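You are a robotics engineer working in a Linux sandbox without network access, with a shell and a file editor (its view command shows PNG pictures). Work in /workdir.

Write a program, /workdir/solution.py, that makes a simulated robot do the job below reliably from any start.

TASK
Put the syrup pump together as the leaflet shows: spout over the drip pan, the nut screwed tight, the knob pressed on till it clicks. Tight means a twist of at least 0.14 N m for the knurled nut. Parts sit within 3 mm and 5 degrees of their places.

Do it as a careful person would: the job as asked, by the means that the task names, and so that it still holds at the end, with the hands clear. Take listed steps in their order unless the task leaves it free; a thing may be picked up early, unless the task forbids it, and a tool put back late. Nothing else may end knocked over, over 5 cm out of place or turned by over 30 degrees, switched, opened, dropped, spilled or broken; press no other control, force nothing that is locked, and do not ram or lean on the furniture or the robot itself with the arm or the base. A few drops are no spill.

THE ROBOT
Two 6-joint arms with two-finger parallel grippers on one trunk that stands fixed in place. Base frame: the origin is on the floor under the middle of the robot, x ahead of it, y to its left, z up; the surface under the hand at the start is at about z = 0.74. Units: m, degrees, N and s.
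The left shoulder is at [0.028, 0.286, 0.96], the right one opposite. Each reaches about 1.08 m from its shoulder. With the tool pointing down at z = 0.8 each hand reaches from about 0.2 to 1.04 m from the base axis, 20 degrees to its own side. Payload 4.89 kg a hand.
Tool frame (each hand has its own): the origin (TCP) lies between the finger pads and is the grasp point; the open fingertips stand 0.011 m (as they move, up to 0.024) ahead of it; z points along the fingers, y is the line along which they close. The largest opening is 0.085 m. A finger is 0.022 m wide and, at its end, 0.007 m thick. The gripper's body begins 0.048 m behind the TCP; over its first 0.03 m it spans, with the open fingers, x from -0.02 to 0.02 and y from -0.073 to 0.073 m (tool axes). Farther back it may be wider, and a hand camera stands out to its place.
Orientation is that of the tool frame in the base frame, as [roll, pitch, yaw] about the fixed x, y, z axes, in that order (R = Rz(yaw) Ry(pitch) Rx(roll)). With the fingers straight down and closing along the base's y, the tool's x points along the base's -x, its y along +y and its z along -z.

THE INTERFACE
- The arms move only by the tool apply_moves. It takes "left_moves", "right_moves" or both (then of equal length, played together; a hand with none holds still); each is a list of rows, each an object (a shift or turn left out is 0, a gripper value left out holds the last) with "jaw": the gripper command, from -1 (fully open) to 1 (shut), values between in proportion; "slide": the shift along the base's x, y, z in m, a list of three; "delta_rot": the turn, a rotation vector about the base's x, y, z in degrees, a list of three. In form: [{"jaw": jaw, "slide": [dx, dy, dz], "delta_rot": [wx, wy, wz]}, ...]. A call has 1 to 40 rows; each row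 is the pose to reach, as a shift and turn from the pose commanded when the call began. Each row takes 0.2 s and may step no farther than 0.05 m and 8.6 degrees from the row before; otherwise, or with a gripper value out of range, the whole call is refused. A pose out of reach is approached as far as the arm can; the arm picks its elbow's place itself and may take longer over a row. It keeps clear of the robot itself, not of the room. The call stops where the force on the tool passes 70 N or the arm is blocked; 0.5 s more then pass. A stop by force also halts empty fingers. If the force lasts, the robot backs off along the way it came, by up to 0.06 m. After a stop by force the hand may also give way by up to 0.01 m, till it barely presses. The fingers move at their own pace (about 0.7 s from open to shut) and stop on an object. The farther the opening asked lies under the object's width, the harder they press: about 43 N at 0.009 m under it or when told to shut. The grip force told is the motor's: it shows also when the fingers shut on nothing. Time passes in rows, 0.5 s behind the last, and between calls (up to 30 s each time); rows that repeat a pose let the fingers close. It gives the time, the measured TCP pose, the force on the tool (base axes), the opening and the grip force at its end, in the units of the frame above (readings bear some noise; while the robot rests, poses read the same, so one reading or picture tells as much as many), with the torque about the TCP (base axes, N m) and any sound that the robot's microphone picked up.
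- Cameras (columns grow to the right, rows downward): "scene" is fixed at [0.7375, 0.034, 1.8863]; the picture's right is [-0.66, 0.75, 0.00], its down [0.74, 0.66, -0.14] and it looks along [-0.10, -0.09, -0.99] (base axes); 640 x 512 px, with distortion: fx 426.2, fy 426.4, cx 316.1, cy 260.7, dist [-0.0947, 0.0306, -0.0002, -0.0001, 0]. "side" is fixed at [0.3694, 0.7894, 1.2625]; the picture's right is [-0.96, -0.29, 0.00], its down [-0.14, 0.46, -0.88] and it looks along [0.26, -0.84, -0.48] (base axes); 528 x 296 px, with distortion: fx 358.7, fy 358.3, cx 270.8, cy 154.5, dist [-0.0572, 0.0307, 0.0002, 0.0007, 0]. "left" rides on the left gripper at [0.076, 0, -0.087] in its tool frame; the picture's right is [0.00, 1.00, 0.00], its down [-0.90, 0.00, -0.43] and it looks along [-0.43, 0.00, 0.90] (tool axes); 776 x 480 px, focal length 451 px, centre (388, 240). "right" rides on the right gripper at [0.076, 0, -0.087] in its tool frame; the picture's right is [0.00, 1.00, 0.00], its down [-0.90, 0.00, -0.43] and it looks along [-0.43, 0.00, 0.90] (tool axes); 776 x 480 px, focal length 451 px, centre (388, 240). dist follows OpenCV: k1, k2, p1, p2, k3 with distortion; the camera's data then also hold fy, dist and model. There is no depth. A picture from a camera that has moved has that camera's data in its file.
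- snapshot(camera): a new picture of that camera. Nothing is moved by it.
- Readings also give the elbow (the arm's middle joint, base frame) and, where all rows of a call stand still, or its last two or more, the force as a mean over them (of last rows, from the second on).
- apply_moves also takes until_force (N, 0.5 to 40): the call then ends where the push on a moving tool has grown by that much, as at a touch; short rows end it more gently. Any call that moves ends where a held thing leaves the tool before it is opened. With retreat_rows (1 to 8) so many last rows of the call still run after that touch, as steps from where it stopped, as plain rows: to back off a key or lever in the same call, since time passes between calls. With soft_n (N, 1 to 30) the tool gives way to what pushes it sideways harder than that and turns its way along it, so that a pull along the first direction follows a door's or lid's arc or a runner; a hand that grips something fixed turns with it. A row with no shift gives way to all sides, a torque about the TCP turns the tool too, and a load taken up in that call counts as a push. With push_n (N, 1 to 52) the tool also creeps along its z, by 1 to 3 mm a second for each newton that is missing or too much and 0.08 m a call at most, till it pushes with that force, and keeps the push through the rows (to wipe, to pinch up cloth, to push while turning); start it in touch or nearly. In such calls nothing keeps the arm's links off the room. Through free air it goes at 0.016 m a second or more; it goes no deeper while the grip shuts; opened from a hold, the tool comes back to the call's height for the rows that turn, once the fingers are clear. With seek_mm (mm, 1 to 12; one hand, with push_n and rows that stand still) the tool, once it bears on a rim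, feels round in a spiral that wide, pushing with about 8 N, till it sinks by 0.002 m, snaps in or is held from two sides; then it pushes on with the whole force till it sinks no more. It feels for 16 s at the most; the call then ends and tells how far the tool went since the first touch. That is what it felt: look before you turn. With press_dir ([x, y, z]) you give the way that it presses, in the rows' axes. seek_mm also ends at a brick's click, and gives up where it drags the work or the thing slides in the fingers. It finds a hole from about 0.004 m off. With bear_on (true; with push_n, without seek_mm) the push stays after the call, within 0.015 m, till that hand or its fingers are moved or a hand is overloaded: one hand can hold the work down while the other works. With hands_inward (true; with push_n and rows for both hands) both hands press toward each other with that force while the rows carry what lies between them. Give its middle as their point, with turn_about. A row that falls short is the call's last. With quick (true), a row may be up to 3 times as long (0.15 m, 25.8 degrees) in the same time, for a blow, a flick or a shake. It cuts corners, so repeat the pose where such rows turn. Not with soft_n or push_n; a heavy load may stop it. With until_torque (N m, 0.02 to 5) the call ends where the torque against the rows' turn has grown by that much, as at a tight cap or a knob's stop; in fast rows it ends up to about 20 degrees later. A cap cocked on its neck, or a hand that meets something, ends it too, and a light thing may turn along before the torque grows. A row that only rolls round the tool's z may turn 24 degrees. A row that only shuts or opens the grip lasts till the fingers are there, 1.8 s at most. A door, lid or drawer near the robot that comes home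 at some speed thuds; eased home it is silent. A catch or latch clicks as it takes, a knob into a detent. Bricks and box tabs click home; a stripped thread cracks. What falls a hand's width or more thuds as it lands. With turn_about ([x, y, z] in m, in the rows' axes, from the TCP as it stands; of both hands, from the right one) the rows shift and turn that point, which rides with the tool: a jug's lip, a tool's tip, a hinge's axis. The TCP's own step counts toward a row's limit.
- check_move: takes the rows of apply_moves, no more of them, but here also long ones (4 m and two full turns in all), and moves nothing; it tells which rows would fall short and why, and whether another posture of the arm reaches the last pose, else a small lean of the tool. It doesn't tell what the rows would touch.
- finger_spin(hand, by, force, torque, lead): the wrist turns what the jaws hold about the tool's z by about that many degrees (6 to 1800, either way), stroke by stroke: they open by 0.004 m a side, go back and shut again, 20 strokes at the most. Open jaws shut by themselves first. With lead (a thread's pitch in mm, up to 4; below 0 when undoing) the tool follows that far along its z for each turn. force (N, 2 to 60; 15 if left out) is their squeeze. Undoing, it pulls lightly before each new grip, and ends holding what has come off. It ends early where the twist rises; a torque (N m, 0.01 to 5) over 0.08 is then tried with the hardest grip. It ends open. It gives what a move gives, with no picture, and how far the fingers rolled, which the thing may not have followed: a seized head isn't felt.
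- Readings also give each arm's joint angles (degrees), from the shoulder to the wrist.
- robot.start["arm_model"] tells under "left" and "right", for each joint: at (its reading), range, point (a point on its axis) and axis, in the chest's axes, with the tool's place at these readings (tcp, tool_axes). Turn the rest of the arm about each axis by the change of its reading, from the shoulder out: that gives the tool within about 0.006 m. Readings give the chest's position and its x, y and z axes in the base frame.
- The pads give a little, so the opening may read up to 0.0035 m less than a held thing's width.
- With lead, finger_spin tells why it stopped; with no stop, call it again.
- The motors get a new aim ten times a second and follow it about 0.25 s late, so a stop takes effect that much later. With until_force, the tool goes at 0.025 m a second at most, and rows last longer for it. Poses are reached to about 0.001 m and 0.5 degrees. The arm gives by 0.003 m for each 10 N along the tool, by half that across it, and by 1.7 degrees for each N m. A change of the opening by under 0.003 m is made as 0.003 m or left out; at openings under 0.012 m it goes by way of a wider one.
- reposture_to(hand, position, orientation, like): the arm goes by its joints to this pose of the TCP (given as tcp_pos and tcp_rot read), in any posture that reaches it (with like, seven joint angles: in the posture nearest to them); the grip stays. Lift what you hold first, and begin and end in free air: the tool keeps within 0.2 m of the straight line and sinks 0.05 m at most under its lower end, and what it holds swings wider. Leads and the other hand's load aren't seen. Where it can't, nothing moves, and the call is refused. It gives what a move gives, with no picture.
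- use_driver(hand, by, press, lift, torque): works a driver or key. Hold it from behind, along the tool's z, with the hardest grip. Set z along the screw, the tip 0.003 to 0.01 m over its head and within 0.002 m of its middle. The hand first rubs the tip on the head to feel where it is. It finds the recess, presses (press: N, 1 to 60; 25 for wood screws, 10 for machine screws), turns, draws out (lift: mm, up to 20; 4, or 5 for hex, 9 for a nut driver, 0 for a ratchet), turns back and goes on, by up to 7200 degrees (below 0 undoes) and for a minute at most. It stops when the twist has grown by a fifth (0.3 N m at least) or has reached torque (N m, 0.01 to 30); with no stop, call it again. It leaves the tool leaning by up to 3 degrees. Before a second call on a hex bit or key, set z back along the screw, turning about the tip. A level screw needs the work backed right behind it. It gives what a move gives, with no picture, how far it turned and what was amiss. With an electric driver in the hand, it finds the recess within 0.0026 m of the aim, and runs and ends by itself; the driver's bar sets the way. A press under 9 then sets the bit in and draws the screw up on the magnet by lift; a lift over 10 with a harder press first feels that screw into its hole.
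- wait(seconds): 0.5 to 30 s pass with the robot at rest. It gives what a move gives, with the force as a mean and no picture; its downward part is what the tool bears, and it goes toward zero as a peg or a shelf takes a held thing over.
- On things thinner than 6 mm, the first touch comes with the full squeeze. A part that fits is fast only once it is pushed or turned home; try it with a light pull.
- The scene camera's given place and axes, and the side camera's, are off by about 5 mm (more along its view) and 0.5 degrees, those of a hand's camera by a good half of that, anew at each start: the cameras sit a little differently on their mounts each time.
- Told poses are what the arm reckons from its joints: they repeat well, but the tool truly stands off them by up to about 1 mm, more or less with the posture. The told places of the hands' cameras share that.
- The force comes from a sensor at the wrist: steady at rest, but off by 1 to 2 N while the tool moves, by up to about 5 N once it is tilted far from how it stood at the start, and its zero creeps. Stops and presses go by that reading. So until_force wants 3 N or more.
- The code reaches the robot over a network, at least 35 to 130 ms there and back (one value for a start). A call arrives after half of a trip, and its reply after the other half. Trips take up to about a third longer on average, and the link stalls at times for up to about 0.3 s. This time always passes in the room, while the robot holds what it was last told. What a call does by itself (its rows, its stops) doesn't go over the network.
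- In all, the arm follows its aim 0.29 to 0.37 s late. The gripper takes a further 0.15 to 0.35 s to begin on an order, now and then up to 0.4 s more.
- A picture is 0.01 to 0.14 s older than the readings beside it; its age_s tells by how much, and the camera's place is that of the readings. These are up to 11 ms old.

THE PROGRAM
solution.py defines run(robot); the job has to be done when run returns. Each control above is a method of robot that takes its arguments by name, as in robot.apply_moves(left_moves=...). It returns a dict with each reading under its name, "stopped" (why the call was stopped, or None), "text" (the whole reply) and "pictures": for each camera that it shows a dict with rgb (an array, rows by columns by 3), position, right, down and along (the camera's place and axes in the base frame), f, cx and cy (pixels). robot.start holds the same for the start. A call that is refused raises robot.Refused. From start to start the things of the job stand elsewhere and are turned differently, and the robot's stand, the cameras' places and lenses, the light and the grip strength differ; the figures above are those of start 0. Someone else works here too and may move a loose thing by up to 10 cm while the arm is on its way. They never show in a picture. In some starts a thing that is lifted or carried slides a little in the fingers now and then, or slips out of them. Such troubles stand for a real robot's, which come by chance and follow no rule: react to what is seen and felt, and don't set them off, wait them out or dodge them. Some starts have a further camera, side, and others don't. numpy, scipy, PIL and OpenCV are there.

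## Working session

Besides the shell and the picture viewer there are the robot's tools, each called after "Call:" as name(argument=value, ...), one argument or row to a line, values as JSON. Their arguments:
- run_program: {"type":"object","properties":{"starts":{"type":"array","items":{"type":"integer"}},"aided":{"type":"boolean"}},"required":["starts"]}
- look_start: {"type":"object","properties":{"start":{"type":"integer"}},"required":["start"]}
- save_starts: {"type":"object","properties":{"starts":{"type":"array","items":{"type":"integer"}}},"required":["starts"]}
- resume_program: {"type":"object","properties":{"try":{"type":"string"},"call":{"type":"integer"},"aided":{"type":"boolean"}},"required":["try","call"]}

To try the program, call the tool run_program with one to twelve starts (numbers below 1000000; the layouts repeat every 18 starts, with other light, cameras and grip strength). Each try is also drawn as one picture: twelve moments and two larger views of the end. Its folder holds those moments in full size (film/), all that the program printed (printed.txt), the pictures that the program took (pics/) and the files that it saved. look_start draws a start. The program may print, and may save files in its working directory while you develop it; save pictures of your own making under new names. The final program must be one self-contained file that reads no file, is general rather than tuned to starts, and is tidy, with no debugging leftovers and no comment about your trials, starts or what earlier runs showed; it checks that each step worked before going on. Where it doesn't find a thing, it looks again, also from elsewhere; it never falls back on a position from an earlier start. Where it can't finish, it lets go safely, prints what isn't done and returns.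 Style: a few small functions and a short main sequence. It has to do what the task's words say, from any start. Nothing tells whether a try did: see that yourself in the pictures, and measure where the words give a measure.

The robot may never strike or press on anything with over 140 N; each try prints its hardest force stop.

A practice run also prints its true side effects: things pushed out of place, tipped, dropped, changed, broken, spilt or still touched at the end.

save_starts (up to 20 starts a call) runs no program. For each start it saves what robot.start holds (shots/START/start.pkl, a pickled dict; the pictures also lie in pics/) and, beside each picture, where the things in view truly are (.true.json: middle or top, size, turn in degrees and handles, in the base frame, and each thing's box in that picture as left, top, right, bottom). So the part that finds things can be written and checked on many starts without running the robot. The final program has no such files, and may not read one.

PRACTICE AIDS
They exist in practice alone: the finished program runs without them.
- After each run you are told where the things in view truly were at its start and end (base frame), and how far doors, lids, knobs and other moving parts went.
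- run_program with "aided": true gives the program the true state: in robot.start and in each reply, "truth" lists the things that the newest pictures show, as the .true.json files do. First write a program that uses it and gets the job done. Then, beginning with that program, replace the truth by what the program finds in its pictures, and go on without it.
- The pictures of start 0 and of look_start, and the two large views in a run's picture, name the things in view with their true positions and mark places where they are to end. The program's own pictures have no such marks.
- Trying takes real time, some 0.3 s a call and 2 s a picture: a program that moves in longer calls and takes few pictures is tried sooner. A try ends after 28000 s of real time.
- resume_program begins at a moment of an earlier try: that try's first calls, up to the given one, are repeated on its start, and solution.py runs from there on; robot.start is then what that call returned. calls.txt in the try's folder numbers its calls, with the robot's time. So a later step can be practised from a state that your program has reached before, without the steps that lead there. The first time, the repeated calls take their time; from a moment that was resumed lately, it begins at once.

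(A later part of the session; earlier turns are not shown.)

```bash
cd /workdir; ls; wc -l src/*; cat src/p1*.py src/p2*.py
```

```text
dev
pics
runs
shots
solution.py
src
start0
  185 src/p1_geo.py
  319 src/p2_see.py
  232 src/p3_arm.py
  146 src/p4_plan.py
  195 src/p5_bench.py
  242 src/p6_work.py
 1319 total
"""Puts the syrup pump together: jar, pump body, plunger, nut and knob, in the leaflet's order.

Things are found by laying models of them over the pictures. Poses are 4 x 4 matrices in the
base frame, in metres and degrees; the models' measures are written in millimetres.
"""
from collections import namedtuple
from contextlib import contextmanager, suppress
from functools import lru_cache
from itertools import chain, islice, product

import cv2
import numpy as np
from numpy.lib.stride_tricks import sliding_window_view
from numpy.linalg import inv, norm
from scipy.spatial import KDTree
from scipy.spatial.distance import cdist
from scipy.spatial.transform import Rotation

MM = 0.001
TABLE = 0.74
X, Y, Z = np.eye(3)
PLAIN, BRIGHT, BLACK, RED, GOLD, BLUE = range(-1, 5)


# ---------------------------------------------------------------- geometry

def frame(at=(0, 0, 0), turn=(0, 0, 0)):
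    pose = np.eye(4)
    pose[:3, :3], pose[:3, 3] = cv2.Rodrigues(np.radians(turn, dtype=float))[0], at
    return pose


def put(pose, points):
    return points @ pose[:3, :3].T + pose[:3, 3]


def put_each(poses, points):
    return points @ poses[:, :3, :3].transpose(0, 2, 1) + poses[:, None, :3, 3]


def raised(pose, height):
    return frame(Z * height) @ pose


def unit(vectors):
    return vectors / (norm(vectors, axis=-1, keepdims=True) + 1e-12)


def turn_of(pose):
    return Rotation.from_matrix(pose[:3, :3]).as_rotvec(degrees=True)


def line(a, b, radius=0, step=2.5):
    """Samples of an edge: point, direction and, for a cylinder's side, its signed radius."""
    count = int(norm(b - a) / step) + 1
    points = a + np.outer(np.arange(count) + 0.5, b - a) / count
    return np.c_[points, np.tile([*unit(b - a), radius], (count, 1))]


def ring(radius, z, step=2.5):
    angle = np.linspace(0, 2 * np.pi, int(6.3 * radius / step) + 2, endpoint=False)
    cos, sin, zero = np.cos(angle), np.sin(angle), 0 * angle
    return np.c_[cos * radius, sin * radius, zero + z, -sin, cos, zero, zero]


def corners(half):
    return np.array([(-1, -1, 1), (1, -1, 1), (1, 1, 1), (-1, 1, 1)]) * half


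def cage(top, foot):
    return [*map(line, top, foot), *(line(rim[i - 1], rim[i]) for rim in (top, foot) for i in range(4))]


Solid = namedtuple("Solid", "pose half round bore colour edges skin")


def box(x, y, z, colour=PLAIN, bore=(0, 0, 0), lean=0, step=10):
    """A box from its widths or ranges; the bore (width, length, depth) is cut into its top."""
    low, high = np.array([(-s / 2, s / 2) if np.isscalar(s) else s for s in (x, y, z)]).T
    half = abs(high - low) / 2
    edges = cage(corners(half), corners(half * (1, 1, -1)))
    if bore[2]:
        mouth = corners((bore[0] / 2, bore[1] / 2, half[2]))
        edges += cage(mouth, mouth - Z * bore[2])
    grid = np.array(list(product(*[np.linspace(-1, 1, int(2 * h / step) + 2) for h in half])))
    skin = grid[abs(grid).max(1) == 1] * half
    skin = skin[(skin[:, 2] < half[2]) | (2 * abs(skin) >= bore)[:, :2].any(1)]
    pose = frame(turn=X * lean) @ frame((low + high) / 2 * MM)
    return Solid(pose, half, False, bore, colour, np.vstack(edges), skin)


def rod(a, b, diameter, colour=PLAIN, bore=(0, 0), rims=(-1, 1), step=8):
    """A cylinder between two points or heights; the bore (diameter, depth) is at its end."""
    a, b = [Z * end if np.isscalar(end) else np.array(end) for end in (a, b)]
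    radius, half = diameter / 2, norm(b - a) / 2
    edges = [line(-Z * half, Z * half, side * radius) for side in (-1, 1)]
    edges += [ring(radius, end * half) for end in rims]
    if bore[1]:
        edges.append(ring(bore[0] / 2, half))
    skin = [ring(radius, z, step) for z in np.linspace(-half, half, int(2 * half / step) + 2)]
    skin += [ring((radius + bore[0] / 2) / 2, z, step) for z in (-half, half)]
    pose = frame((a + b) / 2 * MM, X * np.degrees(np.arctan2((a - b)[1], (b - a)[2])))
    return Solid(pose, (radius, radius, half), True, (bore[0], *bore), colour,
                 np.vstack(edges), np.vstack(skin)[:, :3])


def tube(bends, diameter, colour):
    return [rod((0, *a), (0, *b), diameter, colour, rims=()) for a, b in zip(bends, bends[1:])]


class Shape:
    """A rigid model made of boxes and cylinders, for seeing a thing and for keeping off it."""

    def __init__(self, *solids):
        self.back = inv([s.pose for s in solids])
        self.half = np.array([s.half for s in solids])[:, None] * MM
        self.round = np.array([s.round for s in solids])[:, None]
        self.bore = np.array([s.bore for s in solids])[:, None] * MM * (0.5, 0.5, 1)
        self.edges = np.vstack([np.c_[put(s.pose, s.edges[:, :3] * MM), s.edges[:, 3:6]
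                                      @ s.pose[:3, :3].T, s.edges[:, 6] * MM] for s in solids])
        self.skin = np.vstack([put(s.pose, s.skin * MM) for s in solids])
        self.colours = np.concatenate([[s.colour] * len(s.skin) for s in solids])
        self.middle = (self.skin.min(0) + self.skin.max(0)) / 2
        self.radius = norm(self.skin - self.middle, axis=1).max()

    def distance(self, local, half):
        x, y, z = (abs(local) - half).T
        x = np.where(self.round.T, np.hypot(*local.T[:2]) - half.T[0], x)
        over = np.array([x, np.where(self.round.T, -1, y), z])
        return norm(np.maximum(over, 0), axis=0) + np.minimum(over.max(0), 0)

    def gap(self, points):
        """The least distance from the points to the surface, below zero inside."""
        local = put_each(self.back, points)
        return np.maximum(self.distance(local, self.half),
                          -self.distance(local - self.half * Z, self.bore)).min()

    def span(self, start, ray, half):
        """Where rays enter and leave each solid."""
        first, second = (-half - start) / ray, (half - start) / ray
        a, b = (ray[..., :2] ** 2).sum(2), (start * ray)[..., :2].sum(2)
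        c = (start[..., :2] ** 2).sum(2) - half[..., 0] ** 2
        root = np.where(self.round, np.sqrt(np.maximum(b * b - a * c, 0)), np.inf)
        return (np.maximum(np.minimum(first, second).max(2), (-b - root) / a),
                np.minimum(np.maximum(first, second).min(2), (-b + root) / a))

    def hides(self, points, eye, margin=-0.2 * MM):
        start = put_each(self.back, points)
        ray = put_each(self.back, eye[None]) - start + 1e-12
        enter, leave = np.clip(self.span(start, ray, self.half + margin), 0, 1)
        opens, closes = self.span(start - self.half * Z, ray, self.bore - margin)
        return ((leave > enter) & ((enter < opens) | (leave > closes))).any(0)

    def outline(self, eye, most=600):
        """Points and directions of the edges that show from the eye."""
        edges = self.edges[::len(self.edges) // most + 1]
        points, along, radius = edges[:, :3], edges[:, 3:6], edges[:, 6:]
        across = np.cross(along, eye - points)
        lean = np.minimum(abs(radius) / (norm(across, axis=1, keepdims=True) + 1e-9), 1)
        points = (points + radius * unit(across) * np.sqrt(1 - lean ** 2)
                  + abs(radius) * lean * np.cross(unit(across), along))
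        shown = ~self.hides(points, eye)
        return points[shown], along[shown]


SHAPES = {
    "leaflet": Shape(box(420, (-1, 0), (0, 305), BRIGHT, lean=30, step=40)),
    "housing": Shape(box(98.5, 142.5, (0, 89.5), bore=(57.2, 101.2, 70)),
                     box(95, (74, 141), (0, 9.6), BLACK)),
    "stand": Shape(box(139, 118, (0, 7.5), BLACK), box((-64.5, -57), 108, (7.5, 99), BLACK),
                   box((-5.5, 2), 108, (7.5, 99), BLACK),
                   rod((47.7, 0, 7.5), (47.7, 0, 29), 34, BLACK, (24, 22), [1])),
    "jar": Shape(box(56, 100, (0, 100), BRIGHT, bore=(50.6, 94.6, 97.3))),
    "body": Shape(box(58.4, 103.3, (0, 3)), box(48, 92, (-6, 0)),
                  rod((0, -20, -84.4), (0, -20, 44.7), 26.8, BRIGHT, bore=(22, 65)),
                  *tube([(-7, -75.7), (28, -75.7), (34, -69.7), (34, 36.2), (40, 42.2),
                         (101.6, 42.2), (107.6, 36.2), (107.6, 20)], 8, BRIGHT)),
    "plunger": Shape(rod(0, 2.2, 15.6, BLUE, rims=()), rod(2.2, 17, 19.2, BLUE),
                     rod(17, 50, 17, rims=()), rod(50, 55, 19.3, BLUE),
                     rod(55, 113.7, 12), rod(113.7, 115, 8.9, rims=[1])),
    "nut": Shape(rod(16.5, 0, 37.5, GOLD, (27.5, 12), [1]),
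                 rod(16.5, 18, 35.2, GOLD, (12.7, 2), [1])),
    "knob": Shape(rod(13, 0, 23, RED, bore=(12.5, 12)), rod(13, 22, 39.3, RED),
                  rod(22, 27, 22, RED, rims=())),
}


# ---------------------------------------------------------------- seeing

WORKTOP = np.array([(x, y, TABLE) for x in np.arange(0.22, 1.15, 0.01)
                    for y in np.arange(-0.78, 0.78, 0.01)])
LIKELY, FAINT = 0.47, 0.33  # shares of a model's edges that a picture bears out
Match = namedtuple("Match", "score share colour pose")


class View:
    """One picture with its camera's pose and the shapes known to stand in front."""

    def __init__(self, picture, mount=np.eye(4)):
        self.rgb, self.screens = picture["rgb"], []
        self.pose = np.eye(4)
        self.pose[:3] = np.transpose([picture[k] for k in ("right", "down", "along", "position")])
        self.pose = self.pose @ mount
        self.focal = np.array([picture["f"], picture.get("fy", picture["f"])])
        self.centre = np.array([picture["cx"], picture["cy"]]) - 0.5
        self.bend = picture.get("dist", (0, 0))[:2]
        self.tone = cv2.GaussianBlur(np.log(self.rgb.astype(np.float32) + 40), (0, 0), 0.7)
        middle = WORKTOP[(norm(WORKTOP - WORKTOP.mean(0), axis=1) < 0.5) & self.shows(WORKTOP)]
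        samples = np.vstack([self.sample(self.tone, middle), *self.tone[::60, ::60]])
        self.tint = self.tone - np.median(samples, axis=0)
        red, green, blue = self.tint.transpose(2, 0, 1)
        warm, yellow = red - green, green - blue
        shades = [np.minimum(green, blue) - 0.15, -0.45 - np.maximum(red, blue),
                  warm - np.maximum(yellow, 0) - 0.2, yellow - 0.2, blue - red - 0.2]
        self.trust = np.ones_like(red)
        self.colours = np.clip(np.array(shades) / 0.15, 0, 1)

    def pixels(self, points):
        seen = put(inv(self.pose), points)
        flat = seen[..., :2] / np.maximum(seen[..., 2:], MM)
        r2 = np.minimum((flat ** 2).sum(-1, keepdims=True), 2)
        return flat * (1 + self.bend[0] * r2 + self.bend[1] * r2 ** 2) * self.focal + self.centre

    def point(self, pixel, height):
        flat = bent = (pixel - self.centre) / self.focal
        for _ in range(8):
            flat = bent / (1 + self.bend[0] * (flat @ flat) + self.bend[1] * (flat @ flat) ** 2)
        ray = self.pose[:3, :3] @ [*flat, 1]
        return self.pose[:3, 3] + ray * (height - self.pose[2, 3]) / ray[2]

    def sample(self, image, points):
        columns, rows = self.pixels(points).round().astype(int).T
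        return image[rows.clip(0, image.shape[0] - 1), columns.clip(0, image.shape[1] - 1)]

    def table(self):
        """The part of the picture that the table takes up, with all that stands on it."""
        red, green, blue = cv2.blur(self.tint, (5, 5)).transpose(2, 0, 1)
        bare = np.uint8((abs(green) < 0.25) & (abs(red - blue) < 0.07))
        bare = cv2.morphologyEx(bare, cv2.MORPH_OPEN, np.ones((9, 9)))
        _, labels, sizes, _ = cv2.connectedComponentsWithStats(bare)
        hull = cv2.convexHull(cv2.findNonZero(np.uint8(labels == np.argmax([0, *sizes[1:, 4]]))))
        return cv2.erode(cv2.fillConvexPoly(0 * bare, hull, 1), np.ones((7, 7)))

    def beside(self, shape, pose):
        """The part of the picture that a thing leaves free."""
        hull = cv2.convexHull(np.int32(self.pixels(put(pose, shape.skin))))
        free = cv2.fillConvexPoly(np.ones(self.rgb.shape[:2], np.float32), hull, 0)
        return cv2.erode(free, np.ones((7, 7)))

    def shows(self, points, screens=()):
        pixels = self.pixels(points)
        shown = ((pixels > 3) & (pixels + 4 < self.rgb.shape[1::-1])).all(1)
        for shape, pose, margin in [*self.screens, *screens]:
            shown &= ~shape.hides(put(inv(pose), points), put(inv(pose), self.pose[:3, 3]), margin)
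        return shown

    def outline(self, shape, pose, screens=(), most=600):
        """The edges in view: their model points, pixels and normals in the picture."""
        eye = put(inv(pose), self.pose[:3, 3])
        points, along = shape.outline(eye, most)
        pixels, ahead = self.pixels(put(pose, np.array([points, points + along * 1e-4])))
        cells = np.round(pixels / max(2, 1.5 * MM * self.focal[0] / norm(eye))) @ (1, 10000)
        kept = np.unique(cells, return_index=True)[1]
        kept = kept[self.shows(put(pose, points[kept]), screens)]
        return points[kept], pixels[kept], unit(ahead - pixels)[kept, ::-1] * (1, -1)

    def patches(self, shape, pose, screens=(), most=100):
        """The coloured surface in view: its model points and the colours expected there."""
        chosen = np.flatnonzero(shape.colours != PLAIN)
        chosen = chosen[::len(chosen) // most + 1]
        points = shape.skin[chosen]
        shown = ~shape.hides(points, put(inv(pose), self.pose[:3, 3]))
        shown &= self.shows(put(pose, points), screens)
        return points[shown], shape.colours[chosen][shown]

    def marks(self, shape, pose, screens=()):
        """All that should show of a shape: model points, the map for each, and their weights."""
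        edges, _, normals = self.outline(shape, pose, screens, most=250)
        ways = np.round(np.arctan2(normals[:, 1], normals[:, 0]) * 8 / np.pi).astype(int) % 8
        patches, colours = self.patches(shape, pose, screens)
        counts = np.array([len(edges), len(patches)])
        return np.r_[edges, patches], np.r_[5 + ways, colours], np.repeat((1, 0.3) / (counts + 20), counts)

    def edges_near(self, pixels, normals, reach):
        """How far along each normal the picture has an edge, and how clear that edge is."""
        steps = np.arange(-int(2 * reach) - 2, int(2 * reach) + 3)
        across = pixels[:, None] + normals[:, None] * steps[:, None]
        along = normals[:, None, ::-1] * (1, -1)
        tones = sum(cv2.remap(self.tone, np.float32(across + k * along), None, cv2.INTER_LINEAR,
                              borderMode=cv2.BORDER_REPLICATE) for k in (-1.5, 0, 1.5)) / 3
        slope = norm(tones[:, 2:] - tones[:, :-2], axis=2)
        a, b, c = slope[:, :-2], slope[:, 1:-1], slope[:, 2:]
        offset = steps[2:-2] + np.clip((a - c) / 2 / np.minimum(a - 2 * b + c, -1e-6), -0.5, 0.5)
        weight = (b >= np.maximum(a, c)) * b * b / (b * b + 0.01)
        weight = weight * np.exp(-0.5 * (offset / reach) ** 2)
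        best = np.arange(len(pixels)), weight.argmax(1)
        return offset[best], weight[best]

    def maps(self, shape, spot):
        """A scale that suits a shape, and so shrunk, maps of five colours and eight edge directions."""
        scale = min(1.0, norm(spot - self.pose[:3, 3]) / self.focal[0] / (shape.radius / 25))

        def shrunk(image):
            return cv2.resize(image, None, fx=scale, fy=scale, interpolation=cv2.INTER_AREA)
        rows, columns = np.gradient(shrunk(self.tone), axis=(0, 1))
        power = (rows ** 2 + columns ** 2).sum(2) + 1e-9
        edges = [(((np.cos(a) * columns + np.sin(a) * rows) ** 2).sum(2) / power) ** 3
                 * power / (power + 0.01) for a in np.arange(8) * np.pi / 8]
        edges = edges - np.mean(edges, axis=0) / 2
        return scale, np.float32([*map(shrunk, self.colours), *edges]) * shrunk(self.trust)


def displaced(guess, pivot, away):
    return pivot @ frame(away[:3] * MM, away[3:]) @ inv(pivot) @ guess


def fit(views, shape, guess, slack, reaches, screens=(), pivot=None, start=np.zeros(6)):
    """Draws a pose onto the edges in the views.

    slack: how far the guess may be off, in mm along and in degrees about the pivot's axes.
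    reaches: how many pixels away edges are sought, round by round.
    """
    pivot = frame(put(guess, shape.middle)) if pivot is None else pivot

    def posed(away):
        return displaced(guess, pivot, away * slack)

    away = start
    for reach in reaches:
        pose, nudged = posed(away), [posed(away + nudge) for nudge in np.eye(6) / 100]
        normal, pull = np.eye(6), -away
        for view in views:
            points, pixels, normals = view.outline(shape, pose, screens)
            if len(points):
                offset, weight = view.edges_near(pixels, normals, reach)
                weight = weight / (1 + (2 * offset / reach) ** 2) / (3 * reach)
                slopes = (([view.pixels(put(p, points)) for p in nudged] - pixels) * normals).sum(2) * 100
                normal, pull = normal + slopes * weight @ slopes.T, pull + slopes @ (weight * offset)
        away = away + np.linalg.solve(normal + np.eye(6), pull)
    return judge(views, shape, posed(away), screens, away @ away)


def judge(views, shape, pose, screens=(), doubt=0):
    """How well the views bear a pose out: by all that it explains, and by its share of edges."""
    edges, trust, colours = [0.0] * 10, [1.0] * 10, [0.0]
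    for view in views:
        points, pixels, normals = view.outline(shape, pose, screens)
        if len(points):
            edges.extend(view.edges_near(pixels, normals, 1.2)[1])
            trust.extend(view.sample(view.trust, put(pose, points)))
        points, expected = view.patches(shape, pose, screens)
        columns, rows = view.pixels(put(pose, points)).round().astype(int).T
        colours.extend(view.colours[expected, rows, columns])
    score = np.mean(np.multiply(edges, trust)) + np.mean(colours) / 5 - 0.3 - doubt / 300
    return Match(score * len(edges) ** 0.5, np.mean(edges), np.mean(colours), pose)


def best_of(matches):
    return max(matches, key=lambda match: match.score)


def refit(views, shape, guess, slack, screens=(), pivot=None):
    """The best of the fits that start at the guess and at the likeliest poses round it."""
    pivot = frame(put(guess, shape.middle)) if pivot is None else pivot
    starts, scores = np.random.default_rng(0).normal(size=(2000, 6)), np.zeros(2000)
    poses = np.array([displaced(guess, pivot, start * slack) for start in starts])
    for view in views:
        scale, maps = view.maps(shape, pivot[:3, 3])
        points, channels, weights = view.marks(shape, guess, screens)
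        cells = ((view.pixels(put_each(poses, points)) + 0.5) * scale).astype(int)
        columns, rows = cells.clip(0, np.subtract(maps.shape[:0:-1], 1)).T
        scores += weights @ maps[channels[:, None], rows, columns]
    return best_of(fit(views, shape, guess, slack, (8, 6, 4, 3, 2, 1.5, 1, 1), screens, pivot, start)
                   for start in [np.zeros(6), *starts[scores.argsort()[-12:]]])


def resting(shape, turn, spot):
    pose = frame(spot - put(turn, shape.middle)) @ turn
    return raised(pose, spot[2] - put(pose, shape.skin)[:, 2].min())


def search(view, shape, spot, tried, radius):
    """Slides the shape, turned each way, round a spot in the picture; the best poses first."""
    scale, maps = view.maps(shape, spot)
    reach = int(radius / norm(spot - view.pose[:3, 3]) * view.focal[0] * scale)
    maps = np.pad(maps, [(0, 0), (reach, reach + 2), (reach, reach + 2)])
    windows, found = sliding_window_view(maps, (2 * reach + 1,) * 2, (1, 2)), []
    for pose in (resting(shape, turn, spot) for turn in tried):
        points, channels, weights = view.marks(shape, pose)
        columns, rows = ((view.pixels(put(pose, points)) + 0.5) * scale).astype(int).T
        score = np.tensordot(np.float32(weights), windows[channels, rows, columns], 1)
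        middle = put(pose, shape.middle)
        peak = np.array(np.unravel_index(score.argmax(), score.shape))[::-1] - reach
        place = view.point(view.pixels(middle) + peak / scale, middle[2])
        found.append((score.max(), frame(place - middle) @ pose))
    return [pose for _, pose in sorted(found, key=lambda f: -f[0])]


def turns(headings, tilts=(0,), spins=(0,)):
    return [frame(turn=Z * heading) @ frame(turn=Y * tilt) @ frame(turn=Z * spin)
            for heading, tilt, spin in product(headings, tilts, spins) if tilt % 180 or not spin]


ANY_TURN = [turn for tilt in range(0, 181, 15) for turn in turns(
    range(0, 360, 15), [tilt], np.arange(0, 360, 360 / (1 + round(23 * np.sin(np.radians(tilt))))))]
LEVEL, LOOSE = (10, 10, 1, 0.2, 0.2, 5), (8, 8, 8, 8, 8, 8)
Look = namedtuple("Look", "colour sure slack turns")  # sure: a score that only the thing reaches
LOOKS = {
    "leaflet": Look(BRIGHT, 9, LEVEL, turns(range(54, 127, 3))),
    "housing": Look(BLACK, 8, (10, 10, 1, 0.02, 0.02, 5), turns(range(45, 136, 5))),
    "stand": Look(BLACK, 5.5, LEVEL, turns(range(0, 360, 6))),
    "jar": Look(BRIGHT, 10, LEVEL, turns(range(0, 360, 8), (0, 90, 180), (0, 90))),
    "body": Look(BRIGHT, 7, LOOSE, turns(range(0, 360, 10), (0, 79), (0, 180))
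                 + turns(range(0, 360, 10), [70], [90])),
    "plunger": Look(BLUE, 5.5, LOOSE, turns(range(0, 360, 10), (3, 91))),
    "nut": Look(GOLD, 6, LEVEL, turns([0], (0, 180)) + turns(range(0, 360, 20), [90])),
    "knob": Look(RED, 6, LEVEL, turns([0], (0, 180)) + turns(range(0, 360, 20), [58])),
}


def without(things, *names):
    return {name: pose for name, pose in things.items() if name not in names}


def screens_of(things):
    return [(SHAPES[name], pose, -MM) for name, pose in things.items()]


def gap(points, things, radius=0):
    """The room between balls round the points and the things."""
    least = 1
    for name, pose in things.items():
        shape = SHAPES[name]
        near = cdist(points, [put(pose, shape.middle)])[:, 0] < shape.radius + radius + 0.05
        if near.any():
            least = min(least, shape.gap(put(inv(pose), points[near])) - radius)
    return least


def spots(view, name, things):
    """The places on the table that have most of a thing's colour, other things left aside."""
    shape, level = SHAPES[name], WORKTOP + Z * max(SHAPES[name].middle[2], 0.02)
    colour = view.colours[LOOKS[name].colour] * view.table()
    for other, pose in things.items():
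        if other in ("leaflet", "housing") or LOOKS[other].colour == LOOKS[name].colour:
            colour *= 0.03 * (other != "leaflet") + view.beside(SHAPES[other], pose)
    size = shape.radius * view.focal[0] / (view.pose[2, 3] - TABLE)
    amount = view.sample(cv2.GaussianBlur(colour, (0, 0), size / 4), level) * view.shows(level)
    found = []
    while len(found) < 4 and amount.max() > 0.002:
        found.append(WORKTOP[amount.argmax()])
        amount[norm(WORKTOP - found[-1], axis=1) < min(shape.radius, 0.1) + 0.02] = 0
    return found


def under(name, pose):
    return np.array([*put(pose, SHAPES[name].middle)[:2], TABLE])


def identify(views, name, spot, things, look, radius, reaches, count):
    """The best match for a thing near a spot, among poses that the other things leave room for."""
    shape, matches = SHAPES[name], [Match(0, 0, 0, frame(spot))]
    for view in views:
        if "leaflet" in things:
            view.trust = 0.5 + view.beside(SHAPES["leaflet"], things["leaflet"]) / 2
        rough = (pose for pose in search(view, shape, spot, look.turns, radius)
                 if gap(put(pose, shape.skin), things) > -0.02)
        matches += [fit(views, shape, pose, look.slack, reaches, screens_of(things))
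                    for pose in islice(rough, count)]
    return best_of(matches)


def guesses(view, name, things):
    """Where a picture from far off may show a thing, the likeliest first."""
    found, reaches = [], (3, 2, 1.5, 1)
    for spot in spots(view, name, things):
        radius = min(SHAPES[name].radius, 0.12) + 0.02
        rough = identify([view], name, spot, things, LOOKS[name], radius, reaches, 3)
        fine = identify([view], name, under(name, rough.pose), things, LOOKS[name], 0.02, reaches, 6)
        found.append(best_of([rough, fine]))
    found.sort(key=lambda match: -match.score - 4 * min(match.colour, 0.4))
    return [match.pose for match in found if match.score > 0]


def recognise(views, name, spot, things):
    """A thing in close views: lying as it usually does, or else leaning or on top of something."""
    usual, matches = LOOKS[name], []
    loose = usual._replace(slack=LOOSE)
    for look, height in [(usual, 0), (loose._replace(turns=ANY_TURN), 0),
                         *product([loose], (0.02, 0.06, 0.09, 0.125))]:
        rough = identify(views, name, spot + Z * height, things, look, 0.07, (12, 9, 6, 4, 3, 2, 1), 15)
        level, free = [refit(views, SHAPES[name], rough.pose, np.minimum(slack, 3), screens_of(things))
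                       for slack in (look.slack, LOOSE)]
        matches.append(free if free.score > 1.15 * level.score else level)
        if best_of(matches).score > usual.sure:
            break
    return best_of(matches)


def openness(views, jar):
    """How unevenly the jar's top is lit: little if it is closed, middling if no view faces it."""
    mouth = put(jar, np.mgrid[-20:21:4, -42:43:4, 100:101].T[0] * MM)
    facing = [view for view in views if unit(view.pose[:3, 3] - mouth.mean((0, 1))) @ jar[:3, 2] > 0.25]
    return min([view.sample(view.tone[..., 1], mouth).std(1).mean() for view in facing], default=0.075)
```

```bash
cd /workdir; cat src/p3*.py src/p4*.py
```

```text
# ---------------------------------------------------------------- the arms

DOWN = frame(turn=Y * 180)
STAND_OFF = frame(-Z * 0.06)
CAMERA = frame((0.0755, 0, -0.0867), -Y * 25.52) @ frame(turn=Z * 90)
LIMITS = np.array([(-100, 62), (-60, 105), (14, 158), (-60, 265), (20, 160), (-168, 168)]).T
PADS = Shape(*[box((10.9, 11), (44.43 * s, 49.39 * s), (-26.1, 7.83)) for s in (-1, 1)])
SHOULDERS = Shape(box((-200, 270), 1200, (850, 1050), step=500))
SPARE = 12  # mm by which the fingers open wider than what they take
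GIVE = (0.3, 0.3, 0.45)  # mm by which the arm yields to each newton
Load = namedtuple("Load", "name pose origin")


class Mishap(Exception):
    """A step went wrong, and has to be tried afresh."""


class Dropped(Mishap):
    """A part has slipped out of the fingers."""


def fingertip(width):
    """How far the fingertips stand ahead of the TCP at an opening, both in mm."""
    return np.sqrt(57.15 ** 2 - (width / 2 - 5.4) ** 2) - 32.4


@lru_cache(None)
def hand_shape(width, whole=True):
    tip, half = fingertip(max(width - SPARE, 0)), width / 2
    fingers = [box(x, (side * half, side * (half + y)), (tip - back, tip - front), step=7)
               for x, y, back, front in ((22, 7, 38, 0), (22, 13, 38, 6), (30, 31, 62, 38))
               for side in (-1, 1)]
    palm = [box(39, 126 + width / 4, (-92, -48), step=9), rod(-220, -90, 78, step=20),
            box((-58, 95), 34, (-120, -82), step=9)]
    return Shape(*fingers, *(palm if whole else []))


def mount_error(view, tool):
    """How a hand's camera truly sits, from the light strips on the pads of the open fingers."""
    rims = [((y, z), (y + 1.6 * way, z)) for y, way in ((45.2, -1), (48.6, 1)) for z in range(-24, 4, 3)]
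    rims += [((y, -25.1), (y, -27.1)) for y in np.linspace(45.5, 48.5, 10)]
    pairs = np.array([[(11, y * side, z) for y, z in pair] for pair in rims for side in (-1, 1)])
    shifts = np.mgrid[-8:8:0.7, -8:8:0.7, -12:12:0.7].reshape(3, -1).T
    tones = view.sample(view.tone[..., 1], put(tool, (pairs + shifts[:, None, None]) * MM))
    guess = tool @ frame(shifts[np.minimum(tones[0] - tones[1], 0.8).mean(0).argmax()] * MM)
    seen = fit([view], PADS, guess, (1, 1, 1, 0.05, 0.05, 0.05), (3, 2, 1.5, 1, 1)).pose
    return inv(view.pose) @ tool @ inv(seen) @ view.pose


class Arm:
    """One arm: where it can go, how it gets there and what its camera sees."""

    def __init__(self, robot, name):
        self.robot, self.name, self.side = robot, name, 1 if name == "right" else -1
        self.reply, self.width, self.load, self.heard, self.tare = robot.start, 85, None, "", 0
        self.mount = mount_error(View(robot.start["pictures"][name]), self.pose)
        self.home = frame((0.3, -0.65 * self.side, 1.12), -Z * 30 * self.side) @ DOWN

    def links(self, q):
        """The frames of the shoulder, the elbow, the three wrist joints and the tool."""
        s = self.side
        frames = [frame((0.06, -0.42 * s, 0.96), Z * s * q[0]) @ frame(Y * s * 0.007, Y * q[1])]
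        for link in (frame(Z * 0.425, Y * q[2]), frame(Z * 0.392, -Y * q[3]),
                     frame(Y * s * 0.127, X * s * (90 - q[4])), frame(X * 0.1) @ DOWN,
                     frame(Z * 0.2421, Z * s * q[5])):
            frames.append(frames[-1] @ link)
        return np.array(frames)

    def joints(self, pose):
        """The joint angles for a pose; one out of reach is drawn in toward the shoulder."""
        s, (x, y, z, tcp) = self.side, pose[:3].T
        wrist = tcp - 0.2421 * z - (0.06, -0.42 * s, 0.96)
        heading = np.arctan2(wrist[1], wrist[0]) - s * np.arcsin(min(1, 0.134 / norm(wrist[:2])))
        out, across = frame(turn=Z * np.degrees(heading))[:3, :2].T
        link = unit(np.cross(z, across))
        far, high = (wrist - 0.1 * link) @ out, (wrist - 0.1 * link)[2]
        far = min(far, np.sqrt(max(0.811 ** 2 - high ** 2, 0)))
        elbow = np.arccos(np.clip((far ** 2 + high ** 2 - 0.334289) / 0.3332, -1, 1))
        lift = np.arctan2(far, high) - np.arctan2(np.sin(elbow), 0.425 / 0.392 + np.cos(elbow))
        return np.degrees([s * heading, lift, elbow, lift + elbow + np.arctan2(link[2], link @ out),
                           np.arccos(s * across @ z), s * np.arctan2(link @ y, -link @ x)])

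    def clearance(self, q, things, width, load=None):
        frames = self.links(q)
        points = [hand_shape(width).skin] + ([put(load.pose, SHAPES[load.name].skin)] if load else [])
        limbs = np.vstack(np.linspace(frames[1:4, :3, 3], frames[2:5, :3, 3], 8))
        points = put(frames[-1], np.vstack(points))
        over_table = min(points[:, 2].min(), limbs[:, 2].min() - 0.08) - TABLE
        return min(gap(points, things), gap(limbs, things, 0.065), 4 * over_table)

    def stretch(self, pose):
        """A cost that grows toward the joints' limits, endless where the pose is out of reach."""
        q = self.joints(pose)
        room = np.minimum(q - LIMITS[0], LIMITS[1] - q)
        return np.inf if room.min() < 0 else (np.maximum(1 - room / 25, 0) ** 2).sum()

    def strain(self, poses, things, width):
        """The cost of the worst of some poses, by reach and by the room left round the hand."""
        cost, room = 0, 1
        for pose in poses:
            cost = max(cost, self.stretch(pose))
            room = min(room, self.clearance(self.joints(pose), things, width)) if cost < np.inf else 0
            if room < 2.5 * MM:
                return np.inf
        return cost + (8 * MM / room) ** 2

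    def route(self, start, goal, things, width, load=None):
        """Joint paths up, across and down, crossing at the lowest level that is well clear."""
        high = norm((goal - start)[:2, 3]) > 0.25 and not load
        for level in np.arange(TABLE + 0.2 if high else min(start[2, 3], goal[2, 3]), 1.35, 0.03):
            up, down = [[self.joints(raised(p, h)) for h in np.linspace(0, max(level - p[2, 3], 0), 9)]
                        for p in (start, goal)]
            across = np.linspace(up[-1], down[-1], int(abs(up[-1] - down[-1]).max() / 3) + 2)
            if all(self.clearance(q, things, width, load) > 0.035 for q in across):
                break
        return up, across, down[::-1]

    def read(self, what):
        return np.array(self.reply[f"{self.name}_{what}"])

    @property
    def pose(self):
        turn = Rotation.from_euler("xyz", self.read("tcp_rot"), degrees=True)
        return frame(self.read("tcp_pos"), turn.as_rotvec(degrees=True))

    @property
    def held(self):
        return self.pose @ self.load.pose

    def holding(self, place, height):
        """The tool's pose that has the load so many mm over a place."""
        return raised(place @ inv(self.load.pose), height * MM)

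    @property
    def wrench(self):
        return np.r_[self.read("ft_force"), self.read("moment")] - self.tare

    def send(self, rows, **options):
        """Plays rows; tells whether a touch ended them, and objects if the load has gone."""
        self.reply = self.robot.apply_moves(**{f"{self.name}_moves": rows}, **options)
        self.heard += str(self.reply.get("heard", ""))
        gone = "left the tool" in str(self.reply["stopped"]) or self.read("gripper_width") < self.width * MM / 2
        if self.load and gone:
            name = self.load.name
            self.open(self.width + SPARE)
            raise Dropped(f"the {name} left the fingers")
        return bool(self.reply["stopped"])

    def follow(self, poses, **options):
        for first in range(0, len(poses), 20):
            now = self.pose
            rows = [{"slide": (p - now)[:3, 3].tolist(), "delta_rot": turn_of(p @ inv(now)).tolist()}
                    for p in poses[first:first + 20]]
            if self.send(rows, **options):
                return True
        return False

    def shift(self, goal, step=0.012, **options):
        """Goes straight to a pose; tells whether something stopped the hand."""
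        now = self.pose
        way, turn = (goal - now)[:3, 3], turn_of(inv(now) @ goal)
        count = int(max(norm(way) / step, norm(turn) / 5)) + 1
        return self.follow([frame(way * t) @ now @ frame(turn=turn * t)
                            for t in np.arange(1, count + 1) / count], **options)

    def travel(self, goal, things):
        poses, step = [], 0.03 if self.load else 0.042
        for leg in self.route(self.pose, goal, things, self.width, self.load):
            tools = [self.links(q)[-1] for q in leg]
            rows = np.cumsum([0] + [max(norm((b - a)[:3, 3]) / step, norm(turn_of(inv(a) @ b)) / 7.5)
                                    for a, b in zip(tools, tools[1:])])
            marks = np.linspace(0, rows[-1], int(rows[-1] + 0.95) + 1)[1:]
            path = np.transpose([np.interp(marks, rows, angles) for angles in np.transpose(leg)])
            poses += [self.links(q)[-1] for q in [*path, *path[-1:]]]
        if self.follow(poses):
            raise Mishap(f"the {self.name} arm was stopped: {self.reply['stopped']}")

    def poise(self, goal):
        """Comes down to a pose in short moves, each making good the last one's error."""
        for height in (4, 2, 0):
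            self.shift(raised(goal, height * MM))
        self.tare, self.heard = self.tare + self.wrench, ""

    def press(self, floor, most):
        """Presses down in steps, giving way sideways, to a height, a lasting force or a click."""
        heights = [np.inf] * 4
        while self.pose[2, 3] > floor[2, 3] and heights[-1] <= heights[-4] - 0.3 * MM and not self.clicked():
            force, twist = self.wrench[:3], self.wrench[5]
            slide = np.clip((force - Z * most) * GIVE, (-1, -1, -2), 1) * MM
            self.send([{"slide": slide.tolist(), "delta_rot": [0, 0, np.clip(3 * twist, -1, 1)]}])
            if force[2] > 0.7 * most:
                heights.append(self.pose[2, 3])
        self.send([{"slide": [0, 0, max(self.wrench[2] - 2, 0) * GIVE[2] * MM]}])

    def clicked(self):
        return "snap" in self.heard or "click" in self.heard

    def shut(self):
        """Shuts the fingers and tells how many mm they stay apart."""
        self.send([{"jaw": 1}])
        return self.read("gripper_width") / MM

    def open(self, width):
        self.load, self.width = None, width
        self.send([{"jaw": 1 - 2 * width / 85}])

    def let_go(self):
        self.open(self.width + SPARE if self.load else self.width)
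        self.shift(self.pose @ STAND_OFF)

    def look(self):
        self.reply = self.robot.wait(seconds=0.5)
        view = View(self.robot.snapshot(camera=self.name)["pictures"][self.name], self.mount)
        view.screens.append((hand_shape(self.width, whole=False), self.pose, 1.5 * MM))
        return view

    def check_load(self, things):
        """Sees how the part sits between the pads, and tells how many mm it has slid along them."""
        name, guess, pivot = self.load.name, self.held, self.pose @ frame(Z * 0.01)
        pivot[:3, 0] = unit(np.cross(pivot[:3, 1], guess[:3, 2]))
        pivot[:3, 2] = np.cross(pivot[:3, 0], pivot[:3, 1])
        view, spin = self.look(), 4 if name == "body" else 0.3
        slides = (1.5, 6) if self.width > 5 else [1]  # too little shows of a jar held by its rim
        seen = best_of(refit([view], SHAPES[name], guess, (slid, 0.3, slid, 0.3, 2 * slid, spin),
                             screens_of(things), pivot) for slid in slides)
        if seen.share < FAINT:
            self.load = self.load._replace(origin=None)
            raise Mishap(f"the {name} sits askew in the fingers")
        self.load = self.load._replace(pose=inv(self.pose) @ seen.pose)
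        return norm((seen.pose - guess)[:3, 3]) / MM


# ---------------------------------------------------------------- choosing grips and viewpoints

ALL_ROUND, FINE_ROUND = range(0, 360, 30), range(0, 360, 15)
LEANS = (0, -15, 15, -30, 30, -50, 50)
PITCHES = [-8, 8, *range(-180, 180, 15)]
HANDY = 0.55  # m ahead of the robot, where the hands turn most freely
ROOMY = 50  # mm, the opening with which the fingers go round a part in the pump
# Where the pads may take a part: its width there, the point, the ways round, a cost.
HOLDS = {
    "jar": [*[(56, (0, y, z), (90, 270), abs(y) / 38 + (91 - z) / 82)
              for y in (0, -38, 38) for z in (91, 50, 9)],
            *[(3, (x, y, 90 + abs(x)), (0, 180), 4 + abs(x) / 3) for x in (0, -9, 9) for y in (-48.5, 48.5)],
            *[(3, (x, 0, 90), (90, 270), 3) for x in (-26.5, 26.5)]],
    "body": [(27, (0, -20, z), FINE_ROUND, cost) for z, cost in ((25, 0), (32, 1), (-30, 0), (-60, 1))],
    "plunger": [(width, (0, 0, z), FINE_ROUND, cost)
                for width, z, cost in ((12, 97, 0), (12, 84, 0.5), (12, 104, 1), (19, 12, 3), (19, 52, 3))],
    "nut": [(37, (0, 0, z), ALL_ROUND, 0) for z in (13.5, 4.5)],
    "knob": [(39, (0, 0, 17.5), ALL_ROUND, 0)],
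}
RESTS = {
    "jar": turns(range(0, 180, 30), (0, 180)) + turns(ALL_ROUND, [90], (0, 90)),
    "body": turns(ALL_ROUND, [79], (0, 180)),
    "plunger": turns(ALL_ROUND, [90]),
    "nut": turns([0], (0, 180)) + turns(ALL_ROUND, [90]),
    "knob": turns([0], (0, 180)) + turns(ALL_ROUND, (58, 80)),
}
Plan = namedtuple("Plan", "cost arm width grip goal")
NO_PLAN = Plan(np.inf, None, None, None, None)


def cheapest(options):
    return sorted(options, key=lambda option: option[0])


def grip_at(point, roll, pitch, width, bite=11):
    """The tool's pose with the fingertips so many mm beyond a point."""
    return (frame(np.multiply(point, MM), Z * roll) @ frame(turn=Y * pitch) @ DOWN
            @ frame(Z * (bite - fingertip(width)) * MM))


@lru_cache(None)
def grips(name):
    """The grips in which only the pads touch the part: cost, width and the tool's pose on it."""
    found = []
    for width, point, rolls, cost in HOLDS[name]:
        skin = hand_shape(width + SPARE).skin
        swept = np.vstack([skin, skin[skin[:, 2] > -0.04] - Z * 0.03])
        for roll, pitch, bite in product(rolls, PITCHES, (11, 6, 1)):
            grip = grip_at(point, roll, pitch, width, bite)
            if SHAPES[name].gap(put(grip, swept)) > 4 * MM:
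                hidden = hand_shape(width, False).hides(put(inv(grip), SHAPES[name].skin), CAMERA[:3, 3])
                found.append((cost + min(abs(pitch) / 30, 2) + (11 - bite) / 3 + 4 * hidden.mean(), width, grip))
    return found


def swept(tool, rise):
    """The poses that the hand passes in coming to a grip and in lifting from it."""
    return [tool, tool @ frame(-Z * 0.025), tool @ STAND_OFF, raised(tool, rise / 2), raised(tool, rise)]


def slant(tool):
    """A cost for a hand that does not point straight down."""
    return 10 * (1 + tool[2, 2]) ** 3 if tool[2, 2] < -0.25 else np.inf


def plan_move(arms, name, things, goals, rise):
    """The best arm and grip for carrying a part to one of some goals, each given with a cost."""
    pose, others, best = things[name], without(things, name), NO_PLAN

    @lru_cache(None)
    def strain(arm, width, rise, *tool):
        return arm.strain(swept(np.reshape(tool, (4, 4)), rise), others, width + SPARE)

    options = [(cost + slant(pose @ grip), width, grip) for cost, width, grip in grips(name)]
    options = [(cost + extra + slant(goal @ grip), width, grip, goal)
               for cost, width, grip in options if cost < np.inf for extra, goal in goals]
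    for cost, width, grip, goal in cheapest(options):
        if cost >= best.cost:
            break
        for arm in arms:
            total = cost + strain(arm, width, 0.05, *(pose @ grip).round(5).flat)
            if total < best.cost:
                total += strain(arm, width, rise, *(goal @ grip).round(5).flat)
                best = cheapest([best, Plan(total, arm, width, grip, goal)])[0]
    return best


def shoves(skin, others):
    """Ways of pushing a part, along or off the nearest thing: cost, the tool's first pose, its shift."""
    nearest = others[min(others, key=lambda other: gap(skin, {other: others[other]}, 0.1))]
    for turn, far in product(turns(FINE_ROUND), (0.06, 0.11, 0.16)):
        lane = frame([*skin.mean(0)[:2], skin[:, 2].min() + 7 * MM], turn_of(nearest @ turn))
        way, behind = lane[:3, 0] * far, put(inv(lane), skin)[:, 0].min() - 0.02
        if gap(np.vstack(np.linspace(skin, skin + way, 12)) + Z * 5 * MM, others) > -3 * MM:
            room = min(gap(skin + way + Z * 0.02, others, 0.05), 0.02)
            cost = 10 * far + 20 * abs(lane[0, 3] + way[0] - HANDY) - 200 * room
            for aside, roll, pitch, spin in product((0, -6, 6), LEANS, LEANS, range(0, 360, 90)):
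                tool = lane @ frame((behind, aside * MM, 0), (roll, pitch, 0)) @ grip_at(0, spin, 0, 0, 0)
                yield cost + 10 * slant(tool) + abs(aside) / 3 + (spin % 180 == 0), tool, way


def plan_shove(arms, name, things):
    """The best arm, with its first and last pose, for pushing a part into the open."""
    skin, others = put(things[name], SHAPES[name].skin), without(things, name)
    for (_, tool, way), arm in product(cheapest(shoves(skin, others)), arms):
        lane = (frame(way * share) @ tool for share in np.linspace(1, 0, 7))
        if arm.strain(lane, others, 0) < np.inf and arm.strain(swept(tool, 0), things, 0) < np.inf:
            return arm, tool, frame(way) @ tool
    raise Mishap(f"no hand gets at the {name}")


def plan_strokes(arms, place, things):
    """The best arm and the longest run of grips for working round an upright axis, clockwise."""
    options = [(np.inf, None, [])]
    for arm, pitch in product(arms, (0, -8, 8, -16, 16, -25, 25)):
        run = []
        for roll in range(720, 0, -8):
            tool = place @ grip_at((0, 0, 0), roll, pitch, ROOMY - SPARE)
            if run and abs(arm.joints(tool) - arm.joints(run[-1])).max() > 30:
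                run = []
            run = [*run, tool] if arm.strain([tool, raised(tool, 0.01)], things, ROOMY) < 1.5 else []
            if len(run) > 8:
                options.append((100 / len(run) + arm.stretch(run[len(run) // 2]) + abs(pitch) / 10, arm, run))
    cost, arm, run = cheapest(options)[0]
    if cost == np.inf:
        raise Mishap("no hand gets at the top of the pump")
    return arm, run


def viewpoints(arms, name, things, side):
    """Arm and pose for each of two views of a thing, rather from one side; none if it is out of reach."""
    shape, pose, options = SHAPES[name], things[name], [(np.inf, [])]
    edges, screens = put(pose, shape.edges[::5, :3]), screens_of(without(things, name))
    for arm, heading, lean, distance in product(arms, ALL_ROUND, (0, 20, 35), (0.2, 0.27, 0.36)):
        camera = frame(put(pose, shape.middle), Z * heading) @ frame(turn=-Y * lean) @ DOWN @ CAMERA
        tool = camera @ frame((0, 0.02, -distance - shape.radius)) @ inv(CAMERA)
        pair = [tool @ frame(Y * side) for side in (-0.08, 0.08)]
        cost = max(map(arm.stretch, pair)) + distance * 5 + lean / 100 + 5 * camera[:3, 2] @ side
        if cost < np.inf and min(arm.clearance(arm.joints(p), things, 85) for p in pair) > 0.04:
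            hidden = sum(s.hides(put(inv(at), edges), put(inv(at) @ p, CAMERA[:3, 3])).mean()
                         for s, at, _ in screens for p in pair)
            way = abs(arm.joints(tool) - arm.joints(arm.pose)).max()
            options.append((cost + 3 * hidden + way / 150, [(arm, p) for p in pair]))
    return cheapest(options)[0][1]
```

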